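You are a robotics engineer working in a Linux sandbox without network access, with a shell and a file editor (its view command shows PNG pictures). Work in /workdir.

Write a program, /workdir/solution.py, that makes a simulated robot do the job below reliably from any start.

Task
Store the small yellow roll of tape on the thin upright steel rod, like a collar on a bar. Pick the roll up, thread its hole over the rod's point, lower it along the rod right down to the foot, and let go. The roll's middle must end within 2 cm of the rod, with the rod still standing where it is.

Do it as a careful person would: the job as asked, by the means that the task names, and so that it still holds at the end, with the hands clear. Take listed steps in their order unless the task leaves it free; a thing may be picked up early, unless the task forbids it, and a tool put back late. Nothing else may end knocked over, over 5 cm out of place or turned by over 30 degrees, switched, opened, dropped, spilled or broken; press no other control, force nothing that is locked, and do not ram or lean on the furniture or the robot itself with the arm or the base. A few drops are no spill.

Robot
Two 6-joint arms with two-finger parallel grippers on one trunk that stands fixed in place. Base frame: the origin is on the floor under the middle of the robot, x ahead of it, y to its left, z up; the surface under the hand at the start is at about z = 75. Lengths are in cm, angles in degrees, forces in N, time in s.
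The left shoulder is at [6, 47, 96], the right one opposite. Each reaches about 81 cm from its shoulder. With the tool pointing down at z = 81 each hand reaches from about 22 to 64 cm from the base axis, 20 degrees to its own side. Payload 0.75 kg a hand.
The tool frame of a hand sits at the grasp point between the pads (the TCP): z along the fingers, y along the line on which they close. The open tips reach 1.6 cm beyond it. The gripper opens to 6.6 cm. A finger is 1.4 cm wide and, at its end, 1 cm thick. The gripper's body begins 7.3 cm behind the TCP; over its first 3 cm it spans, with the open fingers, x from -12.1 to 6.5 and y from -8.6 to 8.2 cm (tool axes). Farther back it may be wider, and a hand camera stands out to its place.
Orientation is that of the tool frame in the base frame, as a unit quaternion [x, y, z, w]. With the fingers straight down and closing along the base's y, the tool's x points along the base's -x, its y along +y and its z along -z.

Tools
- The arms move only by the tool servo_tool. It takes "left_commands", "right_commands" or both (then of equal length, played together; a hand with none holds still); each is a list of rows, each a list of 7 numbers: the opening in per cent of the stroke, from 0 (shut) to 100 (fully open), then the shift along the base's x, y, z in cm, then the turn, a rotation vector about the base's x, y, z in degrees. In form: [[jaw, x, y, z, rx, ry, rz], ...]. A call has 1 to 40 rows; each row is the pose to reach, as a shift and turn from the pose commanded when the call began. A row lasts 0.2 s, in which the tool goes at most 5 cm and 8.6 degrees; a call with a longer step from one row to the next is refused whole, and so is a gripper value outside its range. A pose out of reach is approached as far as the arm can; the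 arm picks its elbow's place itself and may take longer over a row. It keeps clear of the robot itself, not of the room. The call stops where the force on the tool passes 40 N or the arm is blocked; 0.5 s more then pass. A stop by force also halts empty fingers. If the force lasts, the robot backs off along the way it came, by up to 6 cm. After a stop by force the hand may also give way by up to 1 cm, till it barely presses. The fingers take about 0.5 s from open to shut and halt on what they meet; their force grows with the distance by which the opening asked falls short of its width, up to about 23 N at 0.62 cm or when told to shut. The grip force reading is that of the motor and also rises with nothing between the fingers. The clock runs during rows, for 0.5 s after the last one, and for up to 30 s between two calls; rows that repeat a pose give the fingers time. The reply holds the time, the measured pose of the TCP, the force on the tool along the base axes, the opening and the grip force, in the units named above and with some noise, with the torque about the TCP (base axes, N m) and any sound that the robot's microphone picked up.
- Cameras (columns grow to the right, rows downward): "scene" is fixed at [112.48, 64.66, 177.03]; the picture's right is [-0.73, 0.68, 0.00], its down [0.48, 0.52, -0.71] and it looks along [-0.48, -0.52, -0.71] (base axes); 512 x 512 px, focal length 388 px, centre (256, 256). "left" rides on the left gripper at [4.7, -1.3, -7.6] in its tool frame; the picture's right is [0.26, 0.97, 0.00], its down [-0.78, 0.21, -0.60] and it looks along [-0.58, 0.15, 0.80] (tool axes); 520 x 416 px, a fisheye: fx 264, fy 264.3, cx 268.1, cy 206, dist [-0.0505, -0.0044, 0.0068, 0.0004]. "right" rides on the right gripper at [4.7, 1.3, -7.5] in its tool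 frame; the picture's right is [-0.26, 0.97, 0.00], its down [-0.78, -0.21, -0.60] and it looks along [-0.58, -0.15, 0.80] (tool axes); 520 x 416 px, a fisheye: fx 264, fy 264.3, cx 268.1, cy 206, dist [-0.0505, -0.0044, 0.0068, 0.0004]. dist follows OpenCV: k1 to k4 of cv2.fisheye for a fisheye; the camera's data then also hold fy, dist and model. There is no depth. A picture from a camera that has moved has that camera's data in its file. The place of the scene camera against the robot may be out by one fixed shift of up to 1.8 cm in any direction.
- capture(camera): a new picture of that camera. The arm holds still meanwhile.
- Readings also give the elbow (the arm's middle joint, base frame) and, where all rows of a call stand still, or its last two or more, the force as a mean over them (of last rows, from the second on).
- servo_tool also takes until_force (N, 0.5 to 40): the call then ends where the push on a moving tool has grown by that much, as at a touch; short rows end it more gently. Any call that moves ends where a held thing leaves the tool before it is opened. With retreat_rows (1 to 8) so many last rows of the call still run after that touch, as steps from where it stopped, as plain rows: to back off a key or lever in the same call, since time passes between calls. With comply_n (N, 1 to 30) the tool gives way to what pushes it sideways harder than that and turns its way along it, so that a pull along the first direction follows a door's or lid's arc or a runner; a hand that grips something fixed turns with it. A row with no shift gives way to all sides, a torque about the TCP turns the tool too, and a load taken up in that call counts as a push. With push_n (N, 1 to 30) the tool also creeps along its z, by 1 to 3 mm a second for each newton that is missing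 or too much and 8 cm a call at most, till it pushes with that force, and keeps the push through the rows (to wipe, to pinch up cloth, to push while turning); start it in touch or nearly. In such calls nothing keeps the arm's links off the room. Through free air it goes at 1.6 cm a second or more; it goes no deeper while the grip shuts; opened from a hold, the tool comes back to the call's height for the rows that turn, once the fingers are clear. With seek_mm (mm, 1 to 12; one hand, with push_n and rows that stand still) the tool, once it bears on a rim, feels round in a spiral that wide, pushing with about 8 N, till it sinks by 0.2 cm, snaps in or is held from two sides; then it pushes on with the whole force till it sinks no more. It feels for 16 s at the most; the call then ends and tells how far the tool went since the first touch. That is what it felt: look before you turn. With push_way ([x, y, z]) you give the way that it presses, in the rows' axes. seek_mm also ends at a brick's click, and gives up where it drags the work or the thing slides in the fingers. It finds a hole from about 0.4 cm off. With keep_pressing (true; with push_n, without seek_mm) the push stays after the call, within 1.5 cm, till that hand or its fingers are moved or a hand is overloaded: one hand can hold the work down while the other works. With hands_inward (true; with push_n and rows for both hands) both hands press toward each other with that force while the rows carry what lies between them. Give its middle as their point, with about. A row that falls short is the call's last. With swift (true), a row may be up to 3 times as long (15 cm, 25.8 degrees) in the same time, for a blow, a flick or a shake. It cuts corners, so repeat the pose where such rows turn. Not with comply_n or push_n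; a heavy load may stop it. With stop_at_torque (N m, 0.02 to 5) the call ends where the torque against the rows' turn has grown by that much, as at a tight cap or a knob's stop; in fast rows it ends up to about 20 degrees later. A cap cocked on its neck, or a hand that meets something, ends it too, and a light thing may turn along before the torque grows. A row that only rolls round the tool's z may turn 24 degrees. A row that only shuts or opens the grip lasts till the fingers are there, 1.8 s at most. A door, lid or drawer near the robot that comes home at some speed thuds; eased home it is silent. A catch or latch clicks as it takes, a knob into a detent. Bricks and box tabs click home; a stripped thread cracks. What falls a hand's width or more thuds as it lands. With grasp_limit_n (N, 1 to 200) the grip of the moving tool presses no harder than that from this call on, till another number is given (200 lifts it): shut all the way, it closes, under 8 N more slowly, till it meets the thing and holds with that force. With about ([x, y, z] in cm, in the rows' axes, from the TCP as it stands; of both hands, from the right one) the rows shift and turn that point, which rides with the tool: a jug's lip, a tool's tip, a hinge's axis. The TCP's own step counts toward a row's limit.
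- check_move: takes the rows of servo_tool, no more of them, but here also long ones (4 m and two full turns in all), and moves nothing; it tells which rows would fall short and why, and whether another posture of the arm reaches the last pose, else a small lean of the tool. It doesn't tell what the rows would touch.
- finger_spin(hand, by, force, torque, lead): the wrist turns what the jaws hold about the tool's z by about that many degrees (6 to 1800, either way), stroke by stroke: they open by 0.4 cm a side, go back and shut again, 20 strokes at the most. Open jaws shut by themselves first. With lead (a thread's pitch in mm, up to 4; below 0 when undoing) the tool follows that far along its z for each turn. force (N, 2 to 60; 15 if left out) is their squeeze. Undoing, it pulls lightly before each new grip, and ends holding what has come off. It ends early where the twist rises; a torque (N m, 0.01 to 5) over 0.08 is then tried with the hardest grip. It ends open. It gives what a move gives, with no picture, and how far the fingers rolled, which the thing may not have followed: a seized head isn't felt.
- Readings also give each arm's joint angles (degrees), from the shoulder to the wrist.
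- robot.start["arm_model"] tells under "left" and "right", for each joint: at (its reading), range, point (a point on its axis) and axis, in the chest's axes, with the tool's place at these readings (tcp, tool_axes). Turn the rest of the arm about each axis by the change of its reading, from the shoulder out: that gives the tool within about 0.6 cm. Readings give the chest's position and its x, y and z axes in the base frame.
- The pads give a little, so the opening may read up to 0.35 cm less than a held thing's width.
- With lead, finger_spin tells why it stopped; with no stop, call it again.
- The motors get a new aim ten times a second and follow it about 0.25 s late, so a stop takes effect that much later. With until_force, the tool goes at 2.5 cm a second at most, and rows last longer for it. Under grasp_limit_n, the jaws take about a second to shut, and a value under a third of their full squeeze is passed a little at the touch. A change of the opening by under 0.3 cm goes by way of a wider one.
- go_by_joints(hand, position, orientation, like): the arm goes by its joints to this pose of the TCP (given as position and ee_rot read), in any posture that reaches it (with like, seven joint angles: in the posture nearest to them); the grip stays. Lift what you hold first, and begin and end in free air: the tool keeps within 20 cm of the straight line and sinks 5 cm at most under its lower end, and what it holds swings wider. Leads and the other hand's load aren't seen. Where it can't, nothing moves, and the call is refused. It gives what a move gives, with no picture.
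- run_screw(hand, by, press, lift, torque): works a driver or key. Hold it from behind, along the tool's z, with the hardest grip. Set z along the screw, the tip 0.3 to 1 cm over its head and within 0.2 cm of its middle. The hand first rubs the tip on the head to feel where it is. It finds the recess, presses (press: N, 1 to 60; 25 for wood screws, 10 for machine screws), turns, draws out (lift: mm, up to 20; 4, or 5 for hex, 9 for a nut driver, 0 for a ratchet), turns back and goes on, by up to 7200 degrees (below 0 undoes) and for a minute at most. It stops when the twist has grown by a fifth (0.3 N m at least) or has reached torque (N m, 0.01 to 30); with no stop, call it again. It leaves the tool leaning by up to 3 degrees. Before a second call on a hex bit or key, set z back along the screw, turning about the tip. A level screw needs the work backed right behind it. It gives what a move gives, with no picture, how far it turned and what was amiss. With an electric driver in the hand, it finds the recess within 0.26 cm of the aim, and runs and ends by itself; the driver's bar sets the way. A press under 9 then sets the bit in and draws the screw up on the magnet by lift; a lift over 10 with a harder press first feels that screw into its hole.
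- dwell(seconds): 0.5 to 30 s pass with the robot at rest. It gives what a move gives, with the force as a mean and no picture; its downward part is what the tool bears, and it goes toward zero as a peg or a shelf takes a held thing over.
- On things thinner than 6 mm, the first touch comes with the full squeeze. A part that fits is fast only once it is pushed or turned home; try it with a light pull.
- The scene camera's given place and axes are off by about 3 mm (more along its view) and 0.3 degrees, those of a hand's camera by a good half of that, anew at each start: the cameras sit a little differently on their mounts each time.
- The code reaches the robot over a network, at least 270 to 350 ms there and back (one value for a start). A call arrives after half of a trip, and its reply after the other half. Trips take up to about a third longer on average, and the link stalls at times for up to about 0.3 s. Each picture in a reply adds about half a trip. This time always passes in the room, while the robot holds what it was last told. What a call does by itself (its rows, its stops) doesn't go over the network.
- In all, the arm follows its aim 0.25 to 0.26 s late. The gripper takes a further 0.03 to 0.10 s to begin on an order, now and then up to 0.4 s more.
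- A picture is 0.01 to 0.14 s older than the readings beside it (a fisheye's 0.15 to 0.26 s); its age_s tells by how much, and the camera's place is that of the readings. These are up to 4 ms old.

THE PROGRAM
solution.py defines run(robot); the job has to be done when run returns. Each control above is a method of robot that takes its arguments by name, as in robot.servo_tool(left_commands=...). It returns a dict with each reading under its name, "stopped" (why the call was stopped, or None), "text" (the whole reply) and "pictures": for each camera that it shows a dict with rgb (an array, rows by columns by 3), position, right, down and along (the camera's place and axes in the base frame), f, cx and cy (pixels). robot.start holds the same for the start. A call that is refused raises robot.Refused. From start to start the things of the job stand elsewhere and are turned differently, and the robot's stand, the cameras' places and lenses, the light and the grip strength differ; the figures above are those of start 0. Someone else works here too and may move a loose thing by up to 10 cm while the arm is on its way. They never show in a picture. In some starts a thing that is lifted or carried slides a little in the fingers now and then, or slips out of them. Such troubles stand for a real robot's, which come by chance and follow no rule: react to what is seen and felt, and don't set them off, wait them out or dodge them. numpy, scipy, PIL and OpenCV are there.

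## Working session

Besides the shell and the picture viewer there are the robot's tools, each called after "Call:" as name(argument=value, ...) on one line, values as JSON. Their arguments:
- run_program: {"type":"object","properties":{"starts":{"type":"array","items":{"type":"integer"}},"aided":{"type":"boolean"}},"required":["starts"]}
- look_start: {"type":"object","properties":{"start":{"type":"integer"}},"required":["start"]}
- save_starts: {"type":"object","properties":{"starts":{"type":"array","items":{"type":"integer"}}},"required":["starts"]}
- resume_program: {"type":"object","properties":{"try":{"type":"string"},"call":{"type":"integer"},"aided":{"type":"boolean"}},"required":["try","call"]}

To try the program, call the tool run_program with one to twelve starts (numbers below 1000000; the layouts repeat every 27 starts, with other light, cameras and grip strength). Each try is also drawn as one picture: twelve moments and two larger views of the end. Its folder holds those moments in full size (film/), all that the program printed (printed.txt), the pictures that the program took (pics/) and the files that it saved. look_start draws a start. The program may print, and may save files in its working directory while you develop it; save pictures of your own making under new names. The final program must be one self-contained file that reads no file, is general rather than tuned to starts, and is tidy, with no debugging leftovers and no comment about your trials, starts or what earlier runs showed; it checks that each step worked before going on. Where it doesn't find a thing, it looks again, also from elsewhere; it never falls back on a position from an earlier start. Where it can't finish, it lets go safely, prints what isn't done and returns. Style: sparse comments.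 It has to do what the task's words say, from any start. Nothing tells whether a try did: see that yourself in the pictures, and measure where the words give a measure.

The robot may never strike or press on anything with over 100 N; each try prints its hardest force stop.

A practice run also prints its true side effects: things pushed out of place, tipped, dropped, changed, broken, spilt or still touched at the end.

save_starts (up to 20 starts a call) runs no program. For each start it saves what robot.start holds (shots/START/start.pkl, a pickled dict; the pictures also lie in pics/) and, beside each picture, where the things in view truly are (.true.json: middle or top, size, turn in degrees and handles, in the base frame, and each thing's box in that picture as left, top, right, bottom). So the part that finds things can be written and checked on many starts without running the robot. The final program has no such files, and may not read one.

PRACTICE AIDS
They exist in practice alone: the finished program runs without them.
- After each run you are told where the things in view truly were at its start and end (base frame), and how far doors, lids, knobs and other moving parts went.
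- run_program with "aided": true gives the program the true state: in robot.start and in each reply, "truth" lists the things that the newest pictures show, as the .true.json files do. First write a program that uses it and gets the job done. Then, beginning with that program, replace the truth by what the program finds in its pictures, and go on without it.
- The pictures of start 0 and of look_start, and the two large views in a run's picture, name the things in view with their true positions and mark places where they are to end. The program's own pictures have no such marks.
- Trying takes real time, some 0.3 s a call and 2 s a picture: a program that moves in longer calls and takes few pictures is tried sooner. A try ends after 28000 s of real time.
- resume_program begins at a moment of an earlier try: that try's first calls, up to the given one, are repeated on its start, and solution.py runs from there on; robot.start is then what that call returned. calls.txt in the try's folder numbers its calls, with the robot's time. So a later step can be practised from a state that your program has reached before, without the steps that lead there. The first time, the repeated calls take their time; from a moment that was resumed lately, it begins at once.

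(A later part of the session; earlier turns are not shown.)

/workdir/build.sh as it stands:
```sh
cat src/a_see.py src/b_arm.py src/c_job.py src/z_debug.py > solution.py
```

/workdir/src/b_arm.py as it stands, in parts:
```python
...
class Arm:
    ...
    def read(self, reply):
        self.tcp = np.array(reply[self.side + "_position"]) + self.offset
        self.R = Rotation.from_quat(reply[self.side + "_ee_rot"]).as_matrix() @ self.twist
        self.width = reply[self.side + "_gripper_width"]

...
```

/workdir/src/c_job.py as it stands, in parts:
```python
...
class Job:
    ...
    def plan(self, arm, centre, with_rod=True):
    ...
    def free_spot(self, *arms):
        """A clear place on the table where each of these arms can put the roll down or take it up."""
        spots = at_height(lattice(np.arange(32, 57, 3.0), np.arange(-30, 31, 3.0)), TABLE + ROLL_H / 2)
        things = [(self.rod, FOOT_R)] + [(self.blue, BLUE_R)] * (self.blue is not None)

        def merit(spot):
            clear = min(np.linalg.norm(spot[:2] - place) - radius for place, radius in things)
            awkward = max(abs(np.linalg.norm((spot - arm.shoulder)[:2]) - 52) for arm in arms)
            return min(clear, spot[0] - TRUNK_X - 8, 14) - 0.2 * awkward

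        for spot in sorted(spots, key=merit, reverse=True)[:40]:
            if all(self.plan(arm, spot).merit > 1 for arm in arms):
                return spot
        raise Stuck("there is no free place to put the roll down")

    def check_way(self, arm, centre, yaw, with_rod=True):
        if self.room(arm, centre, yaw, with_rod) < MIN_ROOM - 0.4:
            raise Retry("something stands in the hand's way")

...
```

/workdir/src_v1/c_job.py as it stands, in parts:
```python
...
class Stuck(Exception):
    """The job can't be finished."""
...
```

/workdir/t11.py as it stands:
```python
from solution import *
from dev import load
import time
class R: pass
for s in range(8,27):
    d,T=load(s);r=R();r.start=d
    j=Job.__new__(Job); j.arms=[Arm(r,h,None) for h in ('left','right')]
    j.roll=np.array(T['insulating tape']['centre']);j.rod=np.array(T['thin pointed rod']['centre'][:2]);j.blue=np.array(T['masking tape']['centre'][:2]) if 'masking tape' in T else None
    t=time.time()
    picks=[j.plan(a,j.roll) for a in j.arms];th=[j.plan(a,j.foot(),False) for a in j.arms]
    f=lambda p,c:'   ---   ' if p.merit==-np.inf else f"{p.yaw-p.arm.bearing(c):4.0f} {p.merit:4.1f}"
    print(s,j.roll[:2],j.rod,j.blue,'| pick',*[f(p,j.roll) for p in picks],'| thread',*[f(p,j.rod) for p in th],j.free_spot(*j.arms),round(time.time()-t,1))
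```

```bash
cd /workdir && cat runs/006_start2/debug.txt; echo; cat runs/006_start9/debug.txt
```

```text
  look left reg=True twist=[ 1.37  1.49 -2.16] offset=[ 0.88 -0.76  0.65] fix=[ 0.22  0.07 -0.31] tcp=[ 36.58  43.32 101.23]
  look right reg=True twist=[-1.8   3.18 -1.68] offset=[ 0.67 -0.74  0.43] fix=[-0.18  0.13 -0.13] tcp=[29.57  0.65 96.3 ]
  move left t=5.7 to=[ 28.  40. 104.] miss=[0.2  0.15 0.07] turn=[ 0.12  0.33 -0.07] w=6.59 F=[9.3, -3.3, 7.4] q=[ 19. -49.   0. 140.  -3.  53.   0.]
  move right t=9.0 to=[ 28. -40. 104.] miss=[0.11 0.32 1.  ] turn=[-1.37  0.26 -0.27] w=6.6 F=[7.8, 4.7, 7.6] q=[ 20. -49.   0. 139.  -2.  53.   4.]
  look left reg=True twist=[ 0.85  1.   -2.77] offset=[-0.1   0.12  0.36] fix=[ 0.21  0.07 -0.31] tcp=[ 27.88  40.28 103.68]
  look right reg=True twist=[-2.59  0.1   0.45] offset=[0.29 0.65 0.14] fix=[-0.02  0.04 -0.4 ] tcp=[ 28.45 -39.1  104.64]
survey rod [41.72 15.2 ] [0.97 1.   0.93] roll [31.61 15.61 75.95] blue [51.2 -8. ]
plans [(-34, 1.93), (20, 1.93), (-20, 2.04), (-60, -inf)]
  move left t=19.1 to=[30.93 23.14 98.  ] miss=[-0.22  0.13  0.  ] turn=[ 0.13 -0.63 -0.58] w=6.59 F=[-11.0, 5.6, -4.2] q=[ 27. -13.   0. 128.  40.  50. -82.]
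  look left reg=True twist=[ 0.19 -1.16 -2.89] offset=[0.24 0.21 0.6 ] fix=[ 0.22  0.07 -0.31] tcp=[31.06 23.35 98.23]
  move left t=23.2 to=[30.93 23.14 84.77] miss=[ 0.32 -0.36  0.53] turn=[-0.26 -0.09  1.04] w=6.59 F=[2.6, -2.6, 6.6] q=[  21.   12.    0.  142.   93.   44. -150.]
  look left reg=True twist=[-1.64 -0.94 -2.84] offset=[0.67 0.52 0.53] fix=[ 0.22  0.07 -0.31] tcp=[31.64 23.07 85.23]
  roll [31.32 15.82 76.09] 0.96
station 0 miss 0.39 1.02 0.31
  move left t=27.0 to=[30.85 20.97 79.91] miss=[-0.39  0.45 -0.34] turn=[ 0.36  0.28 -0.48] w=6.59 F=[-8.5, 4.4, 7.5] q=[  25.   25.    0.  141.  105.   46. -163.]
  look left reg=True twist=[-1.96 -0.71 -2.85] offset=[0.68 0.51 0.45] fix=[ 0.22  0.07 -0.31] tcp=[30.44 21.44 79.47]
  roll [32.66 22.68 76.07] 0.9
RETRY the roll has been moved
  move left t=30.9 to=[30.25 23.43 84.47] miss=[ 0.14 -0.2  -0.68] turn=[ 0.59  0.28 -0.13] w=6.59 F=[9.1, -6.2, -10.8] q=[  21.   14.    0.  143.   92.   46. -150.]
  move left t=33.4 to=[30.39 23.23 99.  ] miss=[ 0.16 -0.06 -0.32] turn=[ 0.25  0.32 -1.11] w=6.59 F=[0.6, -1.1, -9.8] q=[  21.  -12.    0.  134.   61.   54. -102.]
  move left t=37.2 to=[ 28.  40. 104.] miss=[ 0.16 -0.08  0.81] turn=[-0.86  0.01  1.84] w=6.59 F=[5.2, -4.9, -3.2] q=[ 20. -48.   0. 137.  -0.  57.  -3.]
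  look left reg=True twist=[ 1.01  0.89 -2.65] offset=[-0.13  0.1   0.4 ] fix=[ 0.22  0.07 -0.31] tcp=[ 27.33  39.54 104.77]
  look right reg=True twist=[-2.51  0.08  0.44] offset=[0.36 0.81 0.18] fix=[ 0.15 -0.05 -0.4 ] tcp=[ 28.44 -38.96 104.58]
survey rod [41.71 15.15] [0.97 0.99 0.93] roll [32.91 22.51 75.95] blue [51.2 -8. ]
plans [(-48, 1.82), (-69, -inf), (-20, 2.04), (-60, -inf)]
  move left t=47.8 to=[32.96 30.07 98.  ] miss=[-0.42  0.2  -0.  ] turn=[ 0.17 -0.7  -0.73] w=6.59 F=[-12.7, 2.3, -3.4] q=[  10.  -12.    0.  127.   41.   63. -100.]
  look left reg=True twist=[-0.39 -1.59 -2.51] offset=[0.23 0.14 0.66] fix=[ 0.21  0.07 -0.31] tcp=[32.9  30.31 98.28]
  move left t=51.7 to=[32.96 30.07 84.77] miss=[ 0.37 -0.25  0.54] turn=[-0.15 -0.18  0.85] w=6.59 F=[4.2, -0.5, 6.4] q=[   4.   14.    0.  138.   71.   54. -147.]
  look left reg=True twist=[-1.89 -1.14 -2.56] offset=[0.54 0.4  0.6 ] fix=[ 0.21  0.07 -0.31] tcp=[33.62 30.1  85.22]
  roll [32.73 22.65 76.1 ] 0.98
station 0 miss 0.11 0.89 0.30
  move left t=55.5 to=[32.76 27.81 79.92] miss=[-0.32  0.17 -0.08] turn=[ 0.15 -0.   -0.45] w=6.59 F=[-5.5, 1.6, 7.0] q=[   8.   25.    0.  138.   82.   51. -159.]
  look left reg=True twist=[-2.08 -0.96 -2.62] offset=[0.56 0.53 0.47] fix=[ 0.21  0.07 -0.31] tcp=[32.47 28.08 79.67]
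  roll [32.67 22.7  76.02] 0.98
station 1 miss -0.21 -0.23 -0.17
  move left t=58.5 to=[32.69 25.67 78.24] miss=[-0.11 -0.   -0.03] turn=[ 0.22 -0.02 -0.  ] w=6.59 F=[-9.1, 3.5, 8.9] q=[  13.   29.    0.  136.   88.   50. -161.]
  look left reg=False twist=[-2.08 -0.96 -2.62] offset=[0.56 0.53 0.47] fix=[ 0.21  0.07 -0.31] tcp=[32.55 25.67 78.19]
  roll [32.63 22.7  76.05] 0.94
station 2 miss -0.01 -0.10 -0.08
  move left t=60.8 to=[32.64 24.26 77.42] miss=[-0.09 -0.02 -0.03] turn=[-0.05 -0.04 -0.02] w=6.59 F=[-8.2, 4.4, 8.7] q=[  16.   31.    0.  135.   91.   49. -162.]
  look left reg=False twist=[-2.08 -0.96 -2.62] offset=[0.56 0.53 0.47] fix=[ 0.21  0.07 -0.31] tcp=[32.56 24.24 77.36]
  roll [32.6  22.69 76.06] 0.9
station 3 miss 0.02 -0.06 -0.07
  move left t=63.1 to=[32.61 23.26 76.88] miss=[ 0.03 -0.03  0.01] turn=[-0.09 -0.04 -0.01] w=6.59 F=[-7.7, 5.2, 9.3] q=[  18.   32.    0.  134.   93.   49. -163.]
  look left reg=False twist=[-2.08 -0.96 -2.62] offset=[0.56 0.53 0.47] fix=[ 0.21  0.07 -0.31] tcp=[32.66 23.24 76.87]
  roll [32.62 22.69 76.06] 0.91
station 4 miss 0.01 0.04 -0.01
  move left t=66.0 to=[32.66 23.24 76.87] miss=[ 0.02 -0.04 -0.01] turn=[0.04 0.06 0.01] w=6.08 F=[-8.4, 1.6, 7.8] q=[  18.   32.    0.  133.   93.   49. -163.]
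  move left t=68.3 to=[32.68 23.21 81.86] miss=[ 0.11  0.02 -0.89] turn=[ 0.61  0.49 -0.75] w=6.08 F=[11.0, -5.3, -12.5] q=[  18.   24.    0.  134.   85.   49. -151.]
  look left reg=True twist=[-1.83 -1.02 -2.64] offset=[0.66 0.39 0.46] fix=[ 0.21  0.07 -0.31] tcp=[32.9  23.14 80.97]
  hold [0.28 0.01 0.9 ] 51.6 0.93
  move left t=72.7 to=[32.9  23.14 99.  ] miss=[ 0.05 -0.01 -0.32] turn=[-0.01  0.25 -0.48] w=6.08 F=[0.1, -0.7, -10.6] q=[  18.   -5.    0.  126.   59.   61. -107.]
  move left t=75.8 to=[33.25 20.31 98.  ] miss=[ 0.35 -0.18  0.31] turn=[-0.46  0.81  1.38] w=6.08 F=[12.0, -7.7, 2.1] q=[ 38. -10.   0. 123.  22.  38. -42.]
  look left reg=True twist=[ 0.69 -0.14 -3.23] offset=[0.21 0.36 0.4 ] fix=[ 0.21  0.07 -0.31] tcp=[33.08 20.13 98.2 ]
  hold [0.29 0.   0.9 ] 51.7 0.96
  move left t=79.4 to=[42.06 25.04 98.  ] miss=[-0.21  0.01  0.55] turn=[-0.36 -1.04  0.48] w=6.08 F=[-13.1, 3.4, -4.1] q=[ 22.  -2.   0. 116.  33.  42. -63.]
  look left reg=True twist=[ 0.47 -0.71 -3.11] offset=[0.17 0.5  0.48] fix=[ 0.21  0.07 -0.31] tcp=[41.77 25.18 98.61]
  hold [0.28 0.01 0.9 ] 51.7 0.96
rod [41.61 15.39] [1.   0.93]
  move left t=84.3 to=[41.35 15.85 96.43] miss=[ 0.27 -0.13  0.44] turn=[-0.15 -0.34  0.27] w=6.08 F=[2.6, 0.8, 5.3] q=[ 33.   4.   0. 119.  70.  23. -90.]
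  move left t=86.2 to=[41.35 15.85 93.43] miss=[-0.11  0.02  0.03] turn=[ 0.15 -0.4  -0.27] w=6.08 F=[1.6, -1.0, 6.0] q=[  33.    8.    0.  122.   85.   22. -106.]
  look left reg=True twist=[-0.47 -0.58 -3.22] offset=[0.52 0.66 0.5 ] fix=[ 0.21  0.07 -0.31] tcp=[41.57 16.07 93.49]
  hold [0.27 0.01 0.92] 51.7 0.96
hover 3.0 [0.24 0.17 0.06] [41.61 15.42] [1.   0.93 0.4 ]
  move left t=89.9 to=[41.34 15.9  91.63] miss=[0.26 0.14 0.08] turn=[-0.79 -0.07 -0.05] w=6.08 F=[1.4, -1.7, 5.5] q=[  33.   10.    0.  123.   93.   22. -115.]
  look left reg=True twist=[-0.56 -0.56 -3.22] offset=[0.59 0.67 0.52] fix=[ 0.21  0.07 -0.31] tcp=[41.63 16.07 91.71]
  hold [0.28 0.01 0.91] 51.7 0.96
hover 1.2 [0.28 0.21 0.08] [41.62 15.39] [1.   0.93 0.55]
  move left t=93.8 to=[41.36 15.87 87.93] miss=[-0.05  0.04 -0.1 ] turn=[-0.    0.28  0.19] w=6.08 F=[1.6, -0.8, 5.7] q=[  33.   16.    0.  125.  108.   24. -132.]
  look left reg=True twist=[-0.9  -0.65 -3.16] offset=[0.62 0.72 0.52] fix=[ 0.21  0.07 -0.31] tcp=[41.32 15.97 87.77]
  hold [0.27 0.01 0.91] 51.7 0.95
lower 87.15 [-0.03  0.11 -0.16]
  move left t=97.5 to=[41.36 15.87 83.53] miss=[-0.09 -0.01  0.06] turn=[ 0.17  0.44 -0.24] w=6.08 F=[-0.1, -0.5, 6.1] q=[  33.   23.    0.  125.  122.   27. -147.]
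  look left reg=True twist=[-1.22 -0.67 -3.14] offset=[0.67 0.73 0.46] fix=[ 0.21  0.07 -0.31] tcp=[41.28 15.9  83.52]
  hold [0.27 0.01 0.91] 51.7 0.95
lower 82.75 [-0.08  0.04 -0.02]
  move left t=100.9 to=[41.36 15.87 79.53] miss=[-0.47  0.21 -0.34] turn=[0.36 0.7  0.21] w=6.08 F=[-9.0, 6.0, 8.4] q=[  33.   30.    0.  125.  131.   31. -158.]
  look left reg=True twist=[-1.49 -0.63 -3.04] offset=[0.67 0.85 0.41] fix=[ 0.21  0.07 -0.31] tcp=[40.91 16.19 79.15]
  hold [0.27 0.01 0.91] 51.6 0.93
lower 78.75 [-0.45  0.32 -0.38]
  move left t=104.2 to=[41.35 15.87 77.53] miss=[ 0.08 -0.17  0.1 ] turn=[ 0.18 -0.1   0.07] w=6.08 F=[-10.0, 5.1, 9.9] q=[  33.   34.    0.  123.  133.   33. -161.]
  look left reg=False twist=[-1.49 -0.63 -3.04] offset=[0.67 0.85 0.41] fix=[ 0.21  0.07 -0.31] tcp=[41.45 15.72 77.61]
  hold [0.28 0.   0.9 ] 51.6 0.94
lower 76.75 [ 0.08 -0.15  0.09]
  move left t=106.5 to=[41.45 15.72 77.42] miss=[ 0.11 -0.08  0.2 ] turn=[-0.1  -0.24 -0.11] w=6.08 F=[-9.8, 5.0, 13.2] q=[  33.   34.    0.  123.  134.   33. -161.]
  move left t=108.7 to=[41.55 15.64 77.62] miss=[ 0.01  0.02 -0.26] turn=[0.02 0.06 0.27] w=6.59 F=[-5.1, 2.5, 7.5] q=[  33.   35.    0.  123.  134.   34. -162.]
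  move left t=110.9 to=[41.09 16.54 81.86] miss=[-0.05 -0.   -1.28] turn=[ 0.5   0.58 -0.55] w=6.59 F=[9.0, -7.0, -12.7] q=[  32.   28.    0.  126.  126.   31. -154.]
  move left t=113.1 to=[38.23 21.84 86.58] miss=[ 0.13 -0.24  0.48] turn=[-0.02 -0.13  0.08] w=6.59 F=[11.8, -6.8, -9.4] q=[  26.   11.    0.  136.  109.   30. -140.]
  look left reg=True twist=[-1.19 -0.89 -3.1 ] offset=[0.61 0.71 0.49] fix=[ 0.21  0.07 -0.31] tcp=[38.24 21.51 87.11]
end Roll(centre=array([41.9 , 15.22, 76.9 ]), axis=array([0., 0., 1.]), quality=np.float64(0.9791666666666666)) [41.62 15.39]
  move left t=116.5 to=[38.24 21.51 99.  ] miss=[-0.18  0.29 -0.37] turn=[-0.02  0.74 -0.46] w=6.59 F=[-0.3, -2.3, -9.6] q=[ 26.  -8.   0. 129.  64.  32. -88.]
  move left t=119.6 to=[ 28.  40. 104.] miss=[ 0.4  -0.38  1.35] turn=[-0.33 -1.59  1.01] w=6.59 F=[10.1, -5.1, 4.8] q=[ 22. -48.   0. 137.  -2.  56.   0.]

  look left reg=True twist=[ 0.07 -1.76  0.38] offset=[-0.46 -0.91  0.43] fix=[0.04 0.07 0.04] tcp=[44.   30.18 98.81]
  look right reg=True twist=[1.38 2.23 2.06] offset=[-0.29 -1.51  0.51] fix=[ 0.05 -0.01 -0.01] tcp=[ 28.04  -7.48 102.03]
  move left t=5.7 to=[ 28.  40. 104.] miss=[ 0.08 -0.11  0.31] turn=[0.42 0.26 0.12] w=6.6 F=[7.9, -4.8, 6.5] q=[ 18. -46.   0. 137.   0.  56.   1.]
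  move right t=8.7 to=[ 28. -40. 104.] miss=[0.11 0.35 0.92] turn=[-0.91  0.53  0.03] w=6.58 F=[8.7, 5.1, 7.2] q=[ 16. -49.   0. 138.   4.  54.  -5.]
  look left reg=True twist=[-0.4  -1.79  0.52] offset=[-0.2   0.42  0.81] fix=[0.03 0.07 0.05] tcp=[ 27.88  40.05 104.62]
  look right reg=True twist=[-1.01  2.23  2.7 ] offset=[-0.45  0.4  -0.24] fix=[-0.03 -0.01 -0.01] tcp=[ 27.49 -38.97 104.15]
survey rod None [1.   0.03 0.27] roll [39.37  7.47 75.95] blue [55.6 -8. ]
  move left t=17.0 to=[ 24.  22. 104.] miss=[0.01 0.33 0.02] turn=[-0.34 -0.26 -0.41] w=6.6 F=[-5.8, 8.1, -4.1] q=[ 54. -30.   0. 129.   0.  47.   0.]
  look left reg=True twist=[-0.32 -1.99  0.48] offset=[-0.46 -0.01  0.63] fix=[0.03 0.07 0.05] tcp=[ 23.7   21.89 103.82]
  move left t=20.4 to=[ 28.  40. 104.] miss=[ 0.04 -0.22  0.06] turn=[ 0.3  -0.13  0.39] w=6.6 F=[8.6, -3.6, 5.0] q=[ 17. -46.   0. 138.   1.  55.  -2.]
survey rod [62.74 14.04] [1.   0.03 0.26 0.79] roll [39.37  7.49 75.95] blue [55.6 -8. ]
plans [(-20, 2.04), (-20, 2.0), (-20, 1.97), (-47, -inf)]
  move left t=28.9 to=[36.76 14.59 98.  ] miss=[-0.09  0.52 -0.12] turn=[-0.13 -0.04 -0.4 ] w=6.6 F=[-9.6, 8.0, -2.0] q=[ 38.   3.   0. 110.  26.  41. -47.]
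  look left reg=True twist=[-1.59 -1.1   0.51] offset=[-0.27  0.29  0.46] fix=[0.04 0.07 0.05] tcp=[36.8  15.42 97.67]
  move left t=32.8 to=[36.76 14.59 84.77] miss=[ 0.29 -0.58  0.76] turn=[-0.03 -0.21  0.16] w=6.6 F=[0.4, -2.3, 5.5] q=[  35.   19.    0.  127.  109.   30. -135.]
  look left reg=True twist=[-1.01  1.91  0.5 ] offset=[-0.83  0.94 -0.32] fix=[0.03 0.07 0.05] tcp=[36.44 14.69 84.72]
  roll [39.46  7.52 76.08] 0.99
station 0 miss -0.25 -0.37 -0.21
  move left t=36.5 to=[37.68 12.36 79.9 ] miss=[-0.23  0.44 -0.67] turn=[ 0.23  0.13 -0.19] w=6.6 F=[-8.0, 6.6, 5.6] q=[  36.   32.    0.  123.  126.   35. -153.]
  look left reg=False twist=[-1.01  1.91  0.5 ] offset=[-0.83  0.94 -0.32] fix=[0.03 0.07 0.05] tcp=[37.41 12.84 79.21]
  roll [39.8   7.56 76.19] 0.98
station 1 miss -0.62 -0.42 -0.80
  move left t=39.5 to=[38.78 10.34 78.41] miss=[-0.13 -0.05  0.06] turn=[ 0.29 -0.15  0.03] w=6.6 F=[-7.4, 7.6, 6.0] q=[  38.   35.    0.  117.  127.   34. -151.]
  look left reg=False twist=[-1.01  1.91  0.5 ] offset=[-0.83  0.94 -0.32] fix=[0.03 0.07 0.05] tcp=[38.6  10.32 78.42]
  roll [39.76  7.54 76.14] 0.96
station 2 miss -0.04 -0.14 0.06
  move left t=41.8 to=[39.22  9.01 77.51] miss=[ 0.01 -0.14  0.04] turn=[0.08 0.02 0.21] w=6.6 F=[-7.9, 7.4, 7.0] q=[  39.   38.    0.  114.  127.   32. -151.]
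  look left reg=False twist=[-1.01  1.91  0.5 ] offset=[-0.83  0.94 -0.32] fix=[0.03 0.07 0.05] tcp=[39.19  8.91 77.53]
  roll [39.75  7.52 76.15] 0.96
station 3 miss 0.07 -0.05 0.01
  move left t=44.1 to=[39.55  8.05 76.97] miss=[0.07 0.03 0.08] turn=[0.02 0.03 0.  ] w=6.6 F=[-7.9, 8.8, 6.7] q=[  40.   40.    0.  112.  127.   32. -150.]
  look left reg=False twist=[-1.01  1.91  0.5 ] offset=[-0.83  0.94 -0.32] fix=[0.03 0.07 0.05] tcp=[39.6   8.13 77.02]
  roll [39.74  7.54 76.13] 0.94
station 4 miss -0.03 0.06 0.07
  move left t=47.0 to=[39.6   8.13 77.02] miss=[ 0.15 -0.12  0.01] turn=[-0.4  -0.04 -0.21] w=5.89 F=[-3.9, 4.2, 7.1] q=[  40.   40.    0.  111.  128.   32. -151.]
  move left t=49.3 to=[39.75  8.01 82.03] miss=[-0.15  0.09 -1.76] turn=[ 0.41  1.24 -0.61] w=5.89 F=[9.8, -7.8, -12.6] q=[  40.   34.    0.  112.  119.   28. -140.]
  look left reg=True twist=[-0.87  2.09  0.52] offset=[-0.99  0.96 -0.34] fix=[0.03 0.07 0.05] tcp=[39.37  8.15 80.21]
  hold [0.3  0.02 0.99] 51.9 0.95
  move left t=53.5 to=[39.37  8.15 99.  ] miss=[ 0.41 -0.36 -0.55] turn=[-0.03  0.65 -0.21] w=5.92 F=[0.5, -1.9, -9.3] q=[ 40.  12.   0. 104.  58.  29. -72.]
  move left t=56.6 to=[53.38 17.42 98.  ] miss=[-0.24  0.    2.24] turn=[ 0.09 -1.74  1.04] w=5.92 F=[-16.0, 8.2, -5.2] q=[ 27.  20.   0.  81.  22.  45. -35.]
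  look left reg=True twist=[-1.33 -1.37  0.56] offset=[-0.32  0.33  0.59] fix=[0.03 0.07 0.05] tcp=[ 53.76  16.81 101.16]
  hold [0.29 0.01 0.98] 51.8 0.97
  move left t=60.5 to=[61.06 23.83 98.  ] miss=[ 0.08 -0.05 -0.32] turn=[-0.07  0.54 -0.32] w=5.92 F=[-15.2, 4.4, 0.6] q=[ 16.  32.   0.  68.  25.  53. -44.]
  look left reg=True twist=[-1.64 -1.06  0.49] offset=[-0.3   0.41  0.52] fix=[0.03 0.07 0.05] tcp=[61.11 23.88 97.6 ]
  hold [0.29 0.01 0.98] 51.8 0.97
rod [63.01 13.92] [0.99 0.99]
  move left t=65.2 to=[62.62 14.37 96.48] miss=[ 0.17  0.12 -0.27] turn=[-0.18  0.29 -0.12] w=5.92 F=[-17.0, 8.9, 0.5] q=[ 24.  38.   0.  68.  40.  35. -52.]
  move left t=66.9 to=[62.62 14.37 93.48] miss=[ 0.25 -0.12  0.64] turn=[-0.19 -0.76  0.26] w=5.92 F=[3.6, -0.5, 5.2] q=[ 24.  39.   0.  70.  45.  32. -58.]
  look left reg=True twist=[-1.75 -0.85  0.58] offset=[-0.43  0.56  0.38] fix=[0.03 0.07 0.05] tcp=[62.69 14.4  93.93]
  hold [0.29 0.01 0.99] 51.8 0.96
hover 3.0 [-0.05  0.15  0.45] [63.14 13.79] [0.99 1.   0.36]
  move left t=70.7 to=[62.75 14.24 91.69] miss=[-0.09  0.01 -0.11] turn=[ 0.21 -0.07 -0.18] w=5.92 F=[-2.4, 2.4, 4.9] q=[ 24.  41.   0.  71.  48.  30. -61.]
  look left reg=True twist=[-1.76 -0.65  0.53] offset=[-0.38  0.55  0.39] fix=[0.03 0.07 0.05] tcp=[62.62 14.27 91.52]
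  hold [0.3  0.01 0.97] 51.8 0.97
hover 1.2 [-0.11 -0.01 -0.16] [63.1  13.84] [1.   1.   0.57]
  move left t=74.7 to=[62.72 14.28 87.98] miss=[ 0.09 -0.11  0.27] turn=[-0.02 -0.08  0.1 ] w=5.92 F=[2.9, 0.5, 4.8] q=[ 24.  44.   0.  72.  55.  27. -68.]
  look left reg=True twist=[-1.77 -0.35  0.48] offset=[-0.41  0.63  0.29] fix=[0.03 0.07 0.05] tcp=[62.7  14.28 88.11]
  hold [0.29 0.01 0.98] 51.8 0.94
lower 87.15 [-0.01 -0.01  0.12]
  move left t=78.3 to=[62.71 14.28 83.58] miss=[-0.09  0.04 -0.04] turn=[0.06 0.31 0.14] w=5.92 F=[-2.4, 1.1, 5.6] q=[ 24.  48.   0.  73.  64.  25. -79.]
  look left reg=True twist=[-1.85  0.15  0.66] offset=[-0.48  0.72  0.19] fix=[0.03 0.07 0.05] tcp=[62.5  14.41 83.38]
  hold [0.29 0.01 0.98] 51.8 0.94
lower 82.75 [-0.21  0.14 -0.21]
  move left t=81.7 to=[62.71 14.28 79.58] miss=[-0.23  0.15 -0.31] turn=[ 0.18  0.33 -0.24] w=5.92 F=[-13.3, 5.2, 7.5] q=[ 24.  53.   0.  73.  75.  23. -91.]
  look left reg=False twist=[-1.85  0.15  0.66] offset=[-0.48  0.72  0.19] fix=[0.03 0.07 0.05] tcp=[62.44 14.44 79.25]
  hold [0.28 0.01 0.98] 51.7 0.94
lower 78.75 [-0.27  0.15 -0.33]
  move left t=84.7 to=[62.71 14.29 77.58] miss=[0.07 0.03 0.33] turn=[ 0.12  0.02 -0.16] w=5.92 F=[-13.1, 6.5, 9.3] q=[ 24.  56.   0.  71.  78.  23. -94.]
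  look left reg=False twist=[-1.85  0.15  0.66] offset=[-0.48  0.72  0.19] fix=[0.03 0.07 0.05] tcp=[62.75 14.35 77.88]
  hold [0.29 0.01 0.98] 51.8 0.95
lower 76.75 [0.04 0.06 0.29]
  move left t=86.9 to=[62.75 14.35 77.49] miss=[ 0.25 -0.11  0.4 ] turn=[-0.15 -0.28 -0.11] w=5.92 F=[-13.7, 7.0, 10.8] q=[ 24.  56.   0.  71.  79.  23. -94.]
  move left t=89.6 to=[63.   14.24 77.89] miss=[-0.01  0.01 -0.04] turn=[-0.02  0.12 -0.16] w=6.59 F=[-1.4, 0.7, -0.3] q=[ 24.  56.   0.  71.  78.  23. -93.]
  move left t=91.9 to=[62.34 15.01 82.35] miss=[-0.48 -0.05 -2.99] turn=[ 0.39  1.79 -0.37] w=6.59 F=[16.1, -7.3, -12.1] q=[ 24.  52.   0.  75.  74.  23. -89.]
  move left t=94.0 to=[57.98 19.54 85.36] miss=[ 0.46 -0.05  0.68] turn=[-0.11 -0.33  0.1 ] w=6.59 F=[14.8, -6.9, -9.8] q=[ 20.  36.   0.  91.  75.  26. -93.]
  look left reg=True twist=[-1.86  0.63  0.56] offset=[-0.54  0.84  0.08] fix=[0.03 0.07 0.05] tcp=[58.3  19.64 85.89]
end Roll(centre=array([63.08, 13.86, 76.9 ]), axis=array([0., 0., 1.]), quality=np.float64(0.9895833333333334)) [63.1  13.84]
  move left t=97.5 to=[58.3  19.64 99.  ] miss=[ 0.36 -0.13 -0.25] turn=[ 0.19  0.54 -0.3 ] w=6.59 F=[-0.4, -1.7, -8.7] q=[ 20.  25.   0.  82.  45.  36. -58.]
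  move left t=101.2 to=[ 28.  40. 104.] miss=[ 0.19 -0.45  2.76] turn=[-0.88 -2.05  1.16] w=6.59 F=[7.7, -4.9, 5.3] q=[ 21. -47.   0. 134.  -1.  56.   2.]
```

View /workdir/runs/006_start2/film.png

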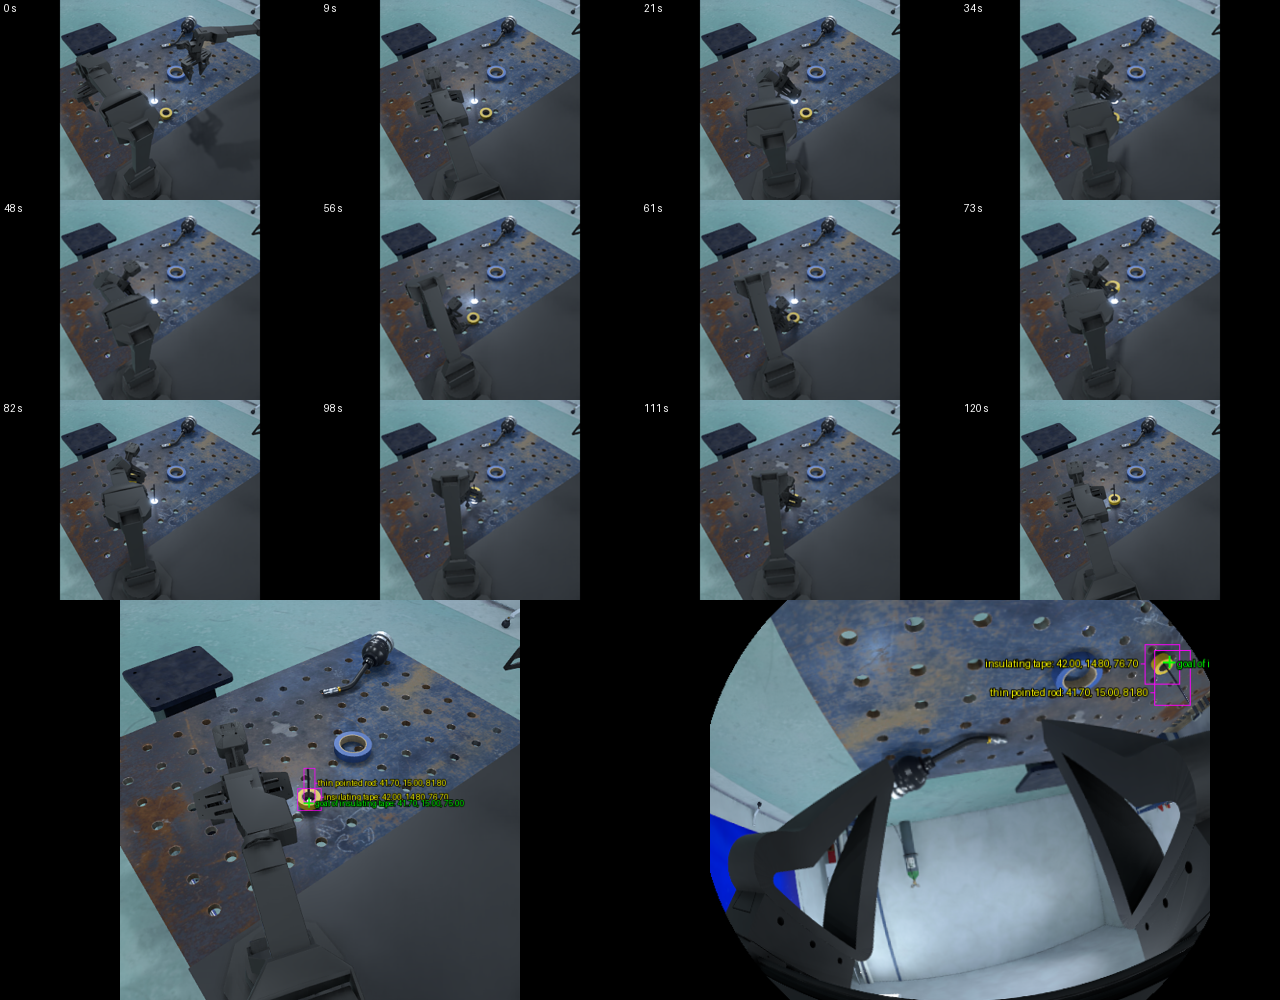

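```bash
cd /workdir && python - <<'EOF'
import re
p='src/c_job.py';s=open(p).read()
old=s[s.index("        for spot in sorted(spots, key=merit, reverse=True)[:40]:"):s.index("    def check_way")]
new='''        best, best_merit = None, -np.inf
        for spot in sorted(spots, key=merit, reverse=True)[:60]:
            worst = min(self.plan(arm, spot).merit for arm in arms)
            if worst > best_merit:
                best, best_merit = spot, worst
            if worst > 1.5:
                break
        if best is None:
            raise Stuck("there is no free place to put the roll down")
        return best

'''
open(p,'w').write(s.replace(old,new))
EOF
sh build.sh; sed -i 's/range(8,27)/range(12,27)/' t11.py; python t11.py
```

```text
12 [24.8 10.7] [39.4  9.5] [46.5 -9.2] | pick  -62  1.0   48  0.7 | thread  -20  2.0  -20  2.0 [38.    0.   75.95] 8.1
13 [32.4 -9.4] [47.9 10.1] [ 40.5 -26.5] | pick  -20  2.0    ---    | thread  -20  2.0    ---    [41.   -6.   75.95] 0.5
14 [22.8 -9.8] [51.6 12. ] [ 41.2 -22. ] | pick    ---      90  1.3 | thread  -20  2.0    ---    [41.    0.   75.95] 0.5
15 [43.2  2.2] [36.8 17.1] [ 46.  -14.8] | pick   41  1.9  -27  2.0 | thread  -27  2.0    ---    [41.    3.   75.95] 0.5
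16 [ 25.7 -13.4] [44.5 17.7] [ 51.  -32.2] | pick  -41  0.9   69  1.6 | thread  -20  2.0    ---    [41.    0.   75.95] 0.5
17 [32.9  4.2] [48.3  5.8] [ 51.5 -17.2] | pick  -20  2.0   20  2.0 | thread  -20  2.0  -20  1.9 [38.   -3.   75.95] 0.2
18 [42.2 14.3] [52.6 18.5] [51.  -8.2] | pick  -20  2.0    ---    | thread  -20  2.0    ---    [41.    9.   75.95] 0.2
19 [ 30.4 -18.8] [47.2  3.2] [ 58.8 -27. ] | pick  -20  1.9   41  1.9 | thread  -20  2.0  -20  2.0 [ 41.   -12.    75.95] 0.2
20 [ 25.1 -20.7] [51.3 28.1] [ 51.  -38.6] | pick    ---      76  1.6 | thread  -20  2.0    ---    [41.    0.   75.95] 0.3
21 [ 48.5 -23.6] [55.3 27.3] [ 51.  -34.9] | pick    ---     -62  1.7 | thread  -20  2.0    ---    [41.    0.   75.95] 0.4
22 [ 31.2 -11.1] [63.8 22.3] [ 56. -15.] | pick  -20  2.0   27  2.0 | thread  -20  2.0    ---    [41.    0.   75.95] 0.2
23 [33.  16.7] [51.9 20.5] [ 51.  -10.1] | pick  -34  1.9   20  1.9 | thread  -20  2.0    ---    [41.    6.   75.95] 0.2
24 [25.1  3.3] [41.6 19.5] [ 40.7 -17. ] | pick  -83  1.1   62  1.7 | thread  -20  2.0    ---    [41.    3.   75.95] 0.6
25 [25.4 -0.7] [41.8  2.1] [ 51.5 -23.8] | pick  -55  1.4   62  1.7 | thread  -20  2.0  -20  2.0 [56.    0.   75.95] 1.2
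26 [ 43.8 -23.9] [51.1 33.5] None | pick    ---     -27  2.0 | thread  -20  2.0    ---    [41.    0.   75.95] 0.2
```

Call:
run_program(starts=[1,3,4,5,6,7,8,10,11,12,13,14])

```text
start 1: the program ran to its end; ended at 94 s after 47 calls; force stops 0; side effects: none; picture: runs/007_start1/film.png
truly, at the start (base frame, cm): insulating tape middle [37.0, -28.5, 75.9], turned -171.0 degrees; welding table top top [60.0, 0.0, 75.0], turned -90.0 degrees; thin pointed rod middle [41.8, 5.9, 81.9], turned -90.0 degrees; masking tape middle [51.0, -38.7, 76.2], turned -90.0 degrees; gas nozzle middle [77.4, -20.9, 76.1], turned -19.0 degrees
truly, at the end (base frame, cm): insulating tape middle [42.1, 6.0, 76.7], turned -75.0 degrees; welding table top top [60.0, 0.0, 75.0], turned -90.0 degrees; masking tape middle [51.0, -38.7, 76.2], turned -90.0 degrees
done: the roll lies on the rod's foot

start 3: the program ran to its end; ended at 93 s after 46 calls; force stops 0; side effects: none; picture: runs/007_start3/film.png
truly, at the start (base frame, cm): insulating tape middle [25.2, -7.3, 75.9], turned 107.0 degrees; welding table top top [60.0, 5.0, 75.0], turned -90.0 degrees; masking tape middle [41.3, -17.5, 76.2], turned -90.0 degrees; thin pointed rod middle [58.0, 16.2, 81.9], turned -90.0 degrees; gas nozzle middle [77.4, -15.9, 76.1], turned -19.0 degrees
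truly, at the end (base frame, cm): insulating tape middle [58.2, 15.9, 76.7], turned -170.0 degrees; welding table top top [60.0, 5.0, 75.0], turned -90.0 degrees; masking tape middle [41.3, -17.5, 76.2], turned -90.0 degrees
done: the roll lies on the rod's foot

start 4: the program ran to its end; ended at 98 s after 47 calls; force stops 0; side effects: none; picture: runs/007_start4/film.png
truly, at the start (base frame, cm): insulating tape middle [22.4, -2.0, 75.9], turned 2.0 degrees; welding table top top [60.0, -5.0, 75.0], turned -90.0 degrees; thin pointed rod middle [55.0, 21.1, 81.9], turned -90.0 degrees; masking tape middle [51.0, -20.3, 76.2], turned -90.0 degrees
truly, at the end (base frame, cm): insulating tape middle [54.9, 21.1, 76.7], turned 108.0 degrees; welding table top top [60.0, -5.0, 75.0], turned -90.0 degrees; masking tape middle [51.0, -20.3, 76.2], turned -90.0 degrees; thin pointed rod middle [55.0, 21.1, 81.8], turned -90.0 degrees
done: the roll lies on the rod's foot

start 5: the program ran to its end; ended at 93 s after 48 calls; force stops 0; side effects: none; picture: runs/007_start5/film.png
truly, at the start (base frame, cm): insulating tape middle [31.1, 10.3, 75.9], turned 90.0 degrees; welding table top top [55.0, 5.0, 75.0], turned -90.0 degrees; masking tape middle [46.0, -2.8, 76.2], turned -90.0 degrees; thin pointed rod middle [50.4, 7.9, 81.9], turned -90.0 degrees
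truly, at the end (base frame, cm): insulating tape middle [50.6, 7.5, 76.7], turned 104.0 degrees; welding table top top [55.0, 5.0, 75.0], turned -90.0 degrees
done: the roll lies on the rod's foot

start 6: the program ran to its end; ended at 93 s after 47 calls; force stops 0; side effects: none; picture: runs/007_start6/film.png
truly, at the start (base frame, cm): insulating tape middle [45.6, -6.8, 75.9], turned 111.0 degrees; welding table top top [60.0, 5.0, 75.0], turned -90.0 degrees; thin pointed rod middle [48.5, 7.9, 81.9], turned -90.0 degrees; masking tape middle [51.0, -29.7, 76.2], turned -90.0 degrees
truly, at the end (base frame, cm): insulating tape middle [48.5, 7.6, 76.7], turned 74.0 degrees; welding table top top [60.0, 5.0, 75.0], turned -90.0 degrees; masking tape middle [51.0, -29.7, 76.2], turned -90.0 degrees
done: the roll lies on the rod's foot

start 7: the program ran to its end; ended at 122 s after 61 calls; force stops 0; side effects: none; picture: runs/007_start7/film.png
truly, at the start (base frame, cm): insulating tape middle [29.1, -6.6, 75.9], turned -100.0 degrees; welding table top top [60.0, 0.0, 75.0], turned -90.0 degrees; thin pointed rod middle [54.7, 24.5, 81.9], turned -90.0 degrees; masking tape middle [51.5, -26.8, 76.2], turned -90.0 degrees
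truly, at the end (base frame, cm): insulating tape middle [54.9, 24.3, 76.7], turned -35.0 degrees; welding table top top [60.0, 0.0, 75.0], turned -90.0 degrees; masking tape middle [51.5, -26.8, 76.2], turned -90.0 degrees; thin pointed rod middle [54.7, 24.5, 81.8], turned -90.0 degrees
trying again: the roll has been moved
done: the roll lies on the rod's foot

start 8: the program ran to its end; ended at 114 s after 60 calls; force stops 0; side effects: none; picture: runs/007_start8/film.png
truly, at the start (base frame, cm): insulating tape middle [45.0, -3.1, 75.9], turned 80.0 degrees; welding table top top [60.0, 0.0, 75.0], turned -90.0 degrees; thin pointed rod middle [57.9, 16.8, 81.9], turned -90.0 degrees
truly, at the end (base frame, cm): insulating tape middle [58.1, 16.7, 76.7], turned 86.0 degrees; welding table top top [60.0, 0.0, 75.0], turned -90.0 degrees
trying again: the roll has been moved
done: the roll lies on the rod's foot

start 10: the program ran to its end; ended at 90 s after 50 calls; force stops 0; side effects: none; picture: runs/007_start10/film.png
truly, at the start (base frame, cm): insulating tape middle [40.0, 2.1, 75.9], turned -68.0 degrees; welding table top top [55.0, 0.0, 75.0], turned -90.0 degrees; thin pointed rod middle [40.6, 28.6, 81.9], turned -90.0 degrees; welding torch middle [76.9, -36.4, 78.9], turned -19.0 degrees; masking tape middle [49.4, -22.0, 76.2], turned -90.0 degrees
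truly, at the end (base frame, cm): insulating tape middle [40.7, 28.6, 76.7], turned -48.0 degrees; welding table top top [55.0, 0.0, 75.0], turned -90.0 degrees; thin pointed rod middle [40.6, 28.6, 81.8], turned -90.0 degrees; masking tape middle [49.4, -22.0, 76.2], turned -90.0 degrees
done: the roll lies on the rod's foot

start 11: the program ran to its end; ended at 155 s after 82 calls; force stops 0; side effects: none; picture: runs/007_start11/film.png
truly, at the start (base frame, cm): insulating tape middle [35.0, -18.3, 75.9], turned 83.0 degrees; welding table top top [60.0, 5.0, 75.0], turned -90.0 degrees; thin pointed rod middle [47.9, 16.7, 81.9], turned -90.0 degrees; masking tape middle [51.5, -29.2, 76.2], turned -90.0 degrees
truly, at the end (base frame, cm): insulating tape middle [48.0, 16.9, 76.7], turned 18.0 degrees; welding table top top [60.0, 5.0, 75.0], turned -90.0 degrees; masking tape middle [51.5, -29.2, 76.2], turned -90.0 degrees; thin pointed rod middle [47.9, 16.7, 81.8], turned -90.0 degrees
done: the roll lies on the rod's foot

start 12: the program ran to its end; ended at 92 s after 48 calls; force stops 0; side effects: none; picture: runs/007_start12/film.png
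truly, at the start (base frame, cm): insulating tape middle [24.8, 10.7, 75.9], turned 87.0 degrees; welding table top top [55.0, -5.0, 75.0], turned -90.0 degrees; thin pointed rod middle [39.4, 9.5, 81.9], turned -90.0 degrees; masking tape middle [46.5, -9.2, 76.2], turned -90.0 degrees
truly, at the end (base frame, cm): insulating tape middle [39.5, 9.1, 76.7], turned 150.0 degrees; welding table top top [55.0, -5.0, 75.0], turned -90.0 degrees; thin pointed rod middle [39.4, 9.5, 81.8], turned -90.0 degrees
done: the roll lies on the rod's foot

start 13: the program ran to its end; ended at 89 s after 46 calls; force stops 0; side effects: none; picture: runs/007_start13/film.png
truly, at the start (base frame, cm): insulating tape middle [32.4, -9.4, 75.9], turned -27.0 degrees; welding table top top [60.0, -5.0, 75.0], turned -90.0 degrees; thin pointed rod middle [47.9, 10.1, 81.9], turned -90.0 degrees; masking tape middle [40.5, -26.5, 76.2], turned -90.0 degrees
truly, at the end (base frame, cm): insulating tape middle [47.8, 10.0, 76.7], turned -4.0 degrees; welding table top top [60.0, -5.0, 75.0], turned -90.0 degrees; masking tape middle [40.5, -26.5, 76.2], turned -90.0 degrees
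done: the roll lies on the rod's foot

start 14: the program ran to its end; ended at 208 s after 82 calls; force stops 0; side effects: none; picture: runs/007_start14/film.png
truly, at the start (base frame, cm): insulating tape middle [22.8, -9.8, 75.9], turned 99.0 degrees; welding table top top [60.0, 0.0, 75.0], turned -90.0 degrees; masking tape middle [41.2, -22.0, 76.2], turned -90.0 degrees; thin pointed rod middle [51.6, 12.0, 81.9], turned -90.0 degrees; gas nozzle middle [77.4, -20.9, 76.1], turned -19.0 degrees
truly, at the end (base frame, cm): insulating tape middle [22.8, -9.8, 75.9], turned 99.0 degrees; welding table top top [60.0, 0.0, 75.0], turned -90.0 degrees; masking tape middle [41.2, -22.0, 76.2], turned -90.0 degrees
trying again: something stands in the hand's way
trying again: something stands in the hand's way
trying again: something stands in the hand's way
trying again: something stands in the hand's way
trying again: something stands in the hand's way
trying again: something stands in the hand's way
trying again: something stands in the hand's way
trying again: something stands in the hand's way
not done, the roll isn't on the rod: too many tries
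```

```bash
cd /workdir; head -40 runs/007_start14/debug.txt
```

```text
  look left reg=True twist=[-0.36 -3.47  0.52] offset=[-0.72 -2.36  0.38] fix=[-0.11  0.01  0.05] tcp=[ 35.85  17.92 104.93]
  look right reg=True twist=[-1.69 -0.93  2.87] offset=[-1.16 -1.1   0.25] fix=[-0.33 -0.06  0.16] tcp=[ 37.9  -15.98  95.82]
  move left t=5.5 to=[ 28.  40. 104.] miss=[ 0.01 -0.06  0.42] turn=[ 0.82  0.1  -0.12] w=6.6 F=[7.5, -3.9, 7.9] q=[ 14. -46.   0. 136.   4.  59.  -5.]
  move right t=8.1 to=[ 28. -40. 104.] miss=[0.16 0.06 0.63] turn=[-1.03  0.2   0.07] w=6.58 F=[6.6, 4.9, 6.7] q=[ 16. -47.   0. 137.   0.  56.  -4.]
  look left reg=True twist=[-2.09 -2.4   1.73] offset=[0.38 0.03 1.07] fix=[-0.12  0.02  0.07] tcp=[ 28.06  40.61 105.04]
  look right reg=True twist=[-0.56 -2.05  2.92] offset=[-0.19  0.22  0.52] fix=[-0.25 -0.1  -0.03] tcp=[ 28.18 -40.33 104.93]
survey rod [51.74 11.89] [0.97 0.67 0.85] roll [23.1  -9.61 75.95] blue [ 41.2 -22. ]
plans [(-62, 0.44), (83, 1.34), (-20, 2.04), (-52, -inf)]
  move left t=19.4 to=[28.47 -4.28 98.  ] miss=[ 0.11  0.42 -0.52] turn=[ 0.74 -0.7  -1.27] w=6.6 F=[-14.8, 22.7, -4.7] q=[ 55.  39.   0.  55.  34.  84. -81.]
  look left reg=True twist=[-2.19  2.24  0.66] offset=[-0.23 -0.77 -0.3 ] fix=[-0.12  0.03  0.1 ] tcp=[27.9  -4.58 96.14]
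  move left t=23.0 to=[28.47 -4.28 84.77] miss=[-0.09 -0.31  0.46] turn=[-0.23  0.24  1.04] w=6.6 F=[3.5, -3.3, 4.0] q=[  49.   48.    0.   70.   58.   73. -112.]
  look left reg=False twist=[-2.19  2.24  0.66] offset=[-0.23 -0.77 -0.3 ] fix=[-0.12  0.02  0.07] tcp=[28.34 -4.44 85.19]
  roll [ 23.4  -10.24  76.96] 0.8
RETRY something stands in the hand's way
  move left t=27.3 to=[28.34 -4.44 99.  ] miss=[ 0.18 -0.23 -2.61] turn=[ 1.42  0.1  -2.6 ] w=6.6 F=[-0.5, 1.7, -8.5] q=[ 49.  41.   0.  62.  55.  83. -96.]
  move left t=32.7 to=[ 28.  40. 104.] miss=[ 0.04 -0.08  2.81] turn=[-1.73 -0.07  3.07] w=6.6 F=[8.0, -2.9, 6.9] q=[ 13. -49.   0. 134.   4.  58.  -8.]
  look left reg=True twist=[-2.11 -2.22  1.7 ] offset=[ 0.36 -0.04  1.27] fix=[-0.11  0.02  0.08] tcp=[ 28.54  40.64 108.38]
  look right reg=True twist=[-0.48 -2.16  2.91] offset=[-0.08  0.33  0.37] fix=[-0.18 -0.14 -0.2 ] tcp=[ 28.2  -40.2  104.72]
survey rod [51.78 11.91] [0.97 0.95 0.85] roll [23.1  -9.61 75.95] blue [ 41.2 -22. ]
plans [(-62, 0.44), (83, 1.34), (-20, 2.04), (-52, -inf)]
  move left t=44.0 to=[28.47 -4.28 98.  ] miss=[ 0.12  0.31 -0.59] turn=[ 0.49 -0.09 -1.44] w=6.6 F=[-16.3, 22.7, -5.4] q=[ 55.  39.   0.  55.  33.  83. -81.]
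  look left reg=True twist=[-2.03  2.39  0.6 ] offset=[-0.22 -0.74 -0.07] fix=[-0.12  0.02  0.09] tcp=[27.93 -4.61 96.1 ]
  move left t=47.6 to=[28.47 -4.28 84.77] miss=[-0.09 -0.22  0.47] turn=[-0.25  0.18  1.  ] w=6.6 F=[3.9, -4.5, 3.5] q=[  49.   48.    0.   70.   58.   72. -112.]
  look left reg=False twist=[-2.03  2.39  0.6 ] offset=[-0.22 -0.74 -0.07] fix=[-0.11  0.02  0.08] tcp=[28.31 -4.4  85.27]
  roll [ 23.41 -10.19  77.21] 0.8
RETRY something stands in the hand's way
  move left t=52.0 to=[28.31 -4.4  99.  ] miss=[ 0.02  0.03 -2.66] turn=[ 1.74  0.07 -2.39] w=6.6 F=[-4.1, 2.5, -8.3] q=[ 49.  40.   0.  63.  55.  82. -97.]
  move left t=57.5 to=[ 28.  40. 104.] miss=[ 0.22 -0.21  2.74] turn=[-1.88  0.12  2.37] w=6.6 F=[8.0, -4.3, 5.9] q=[ 14. -49.   0. 134.   3.  58.  -6.]
  look left reg=True twist=[-1.9  -2.32  1.68] offset=[ 0.36 -0.07  1.29] fix=[-0.11  0.02  0.08] tcp=[ 28.72  40.49 108.05]
  look right reg=True twist=[-0.46 -2.19  2.93] offset=[-0.1   0.35  0.34] fix=[-0.18 -0.14 -0.21] tcp=[ 28.16 -40.18 104.75]
survey rod [51.79 11.92] [0.97 0.95 0.85] roll [23.09 -9.61 75.95] blue [ 41.2 -22. ]
plans [(-62, 0.43), (83, 1.33), (-20, 2.04), (-52, -inf)]
  move left t=69.8 to=[28.46 -4.29 98.  ] miss=[ 0.09  0.3  -0.63] turn=[ 0.75 -0.23 -0.95] w=6.6 F=[-15.9, 23.2, -5.6] q=[ 55.  39.   0.  56.  33.  83. -82.]
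  look left reg=True twist=[-2.15  2.53  0.63] offset=[-0.35 -0.8  -0.14] fix=[-0.11  0.02  0.08] tcp=[27.82 -4.62 96.  ]
  move left t=74.1 to=[28.46 -4.29 84.77] miss=[-0.19 -0.3   0.47] turn=[-0.11  0.31  0.74] w=6.6 F=[4.1, -4.6, 4.3] q=[  49.   49.    0.   70.   58.   73. -112.]
  look left reg=False twist=[-2.15  2.53  0.63] offset=[-0.35 -0.8  -0.14] fix=[-0.12  0.02  0.08] tcp=[28.2  -4.5  85.22]
  roll [ 23.28 -10.27  77.09] 0.82
RETRY something stands in the hand's way
  move left t=78.6 to=[28.2 -4.5 99. ] miss=[ 0.09 -0.09 -2.53] turn=[ 1.44  0.07 -2.44] w=6.6 F=[-3.3, 2.8, -9.1] q=[ 49.  40.   0.  62.  55.  83. -96.]
  move left t=84.0 to=[ 28.  40. 104.] miss=[ 0.22 -0.21  2.75] turn=[-1.83 -0.01  2.72] w=6.6 F=[9.2, -2.3, 6.3] q=[ 13. -49.   0. 134.   4.  57.  -8.]
```

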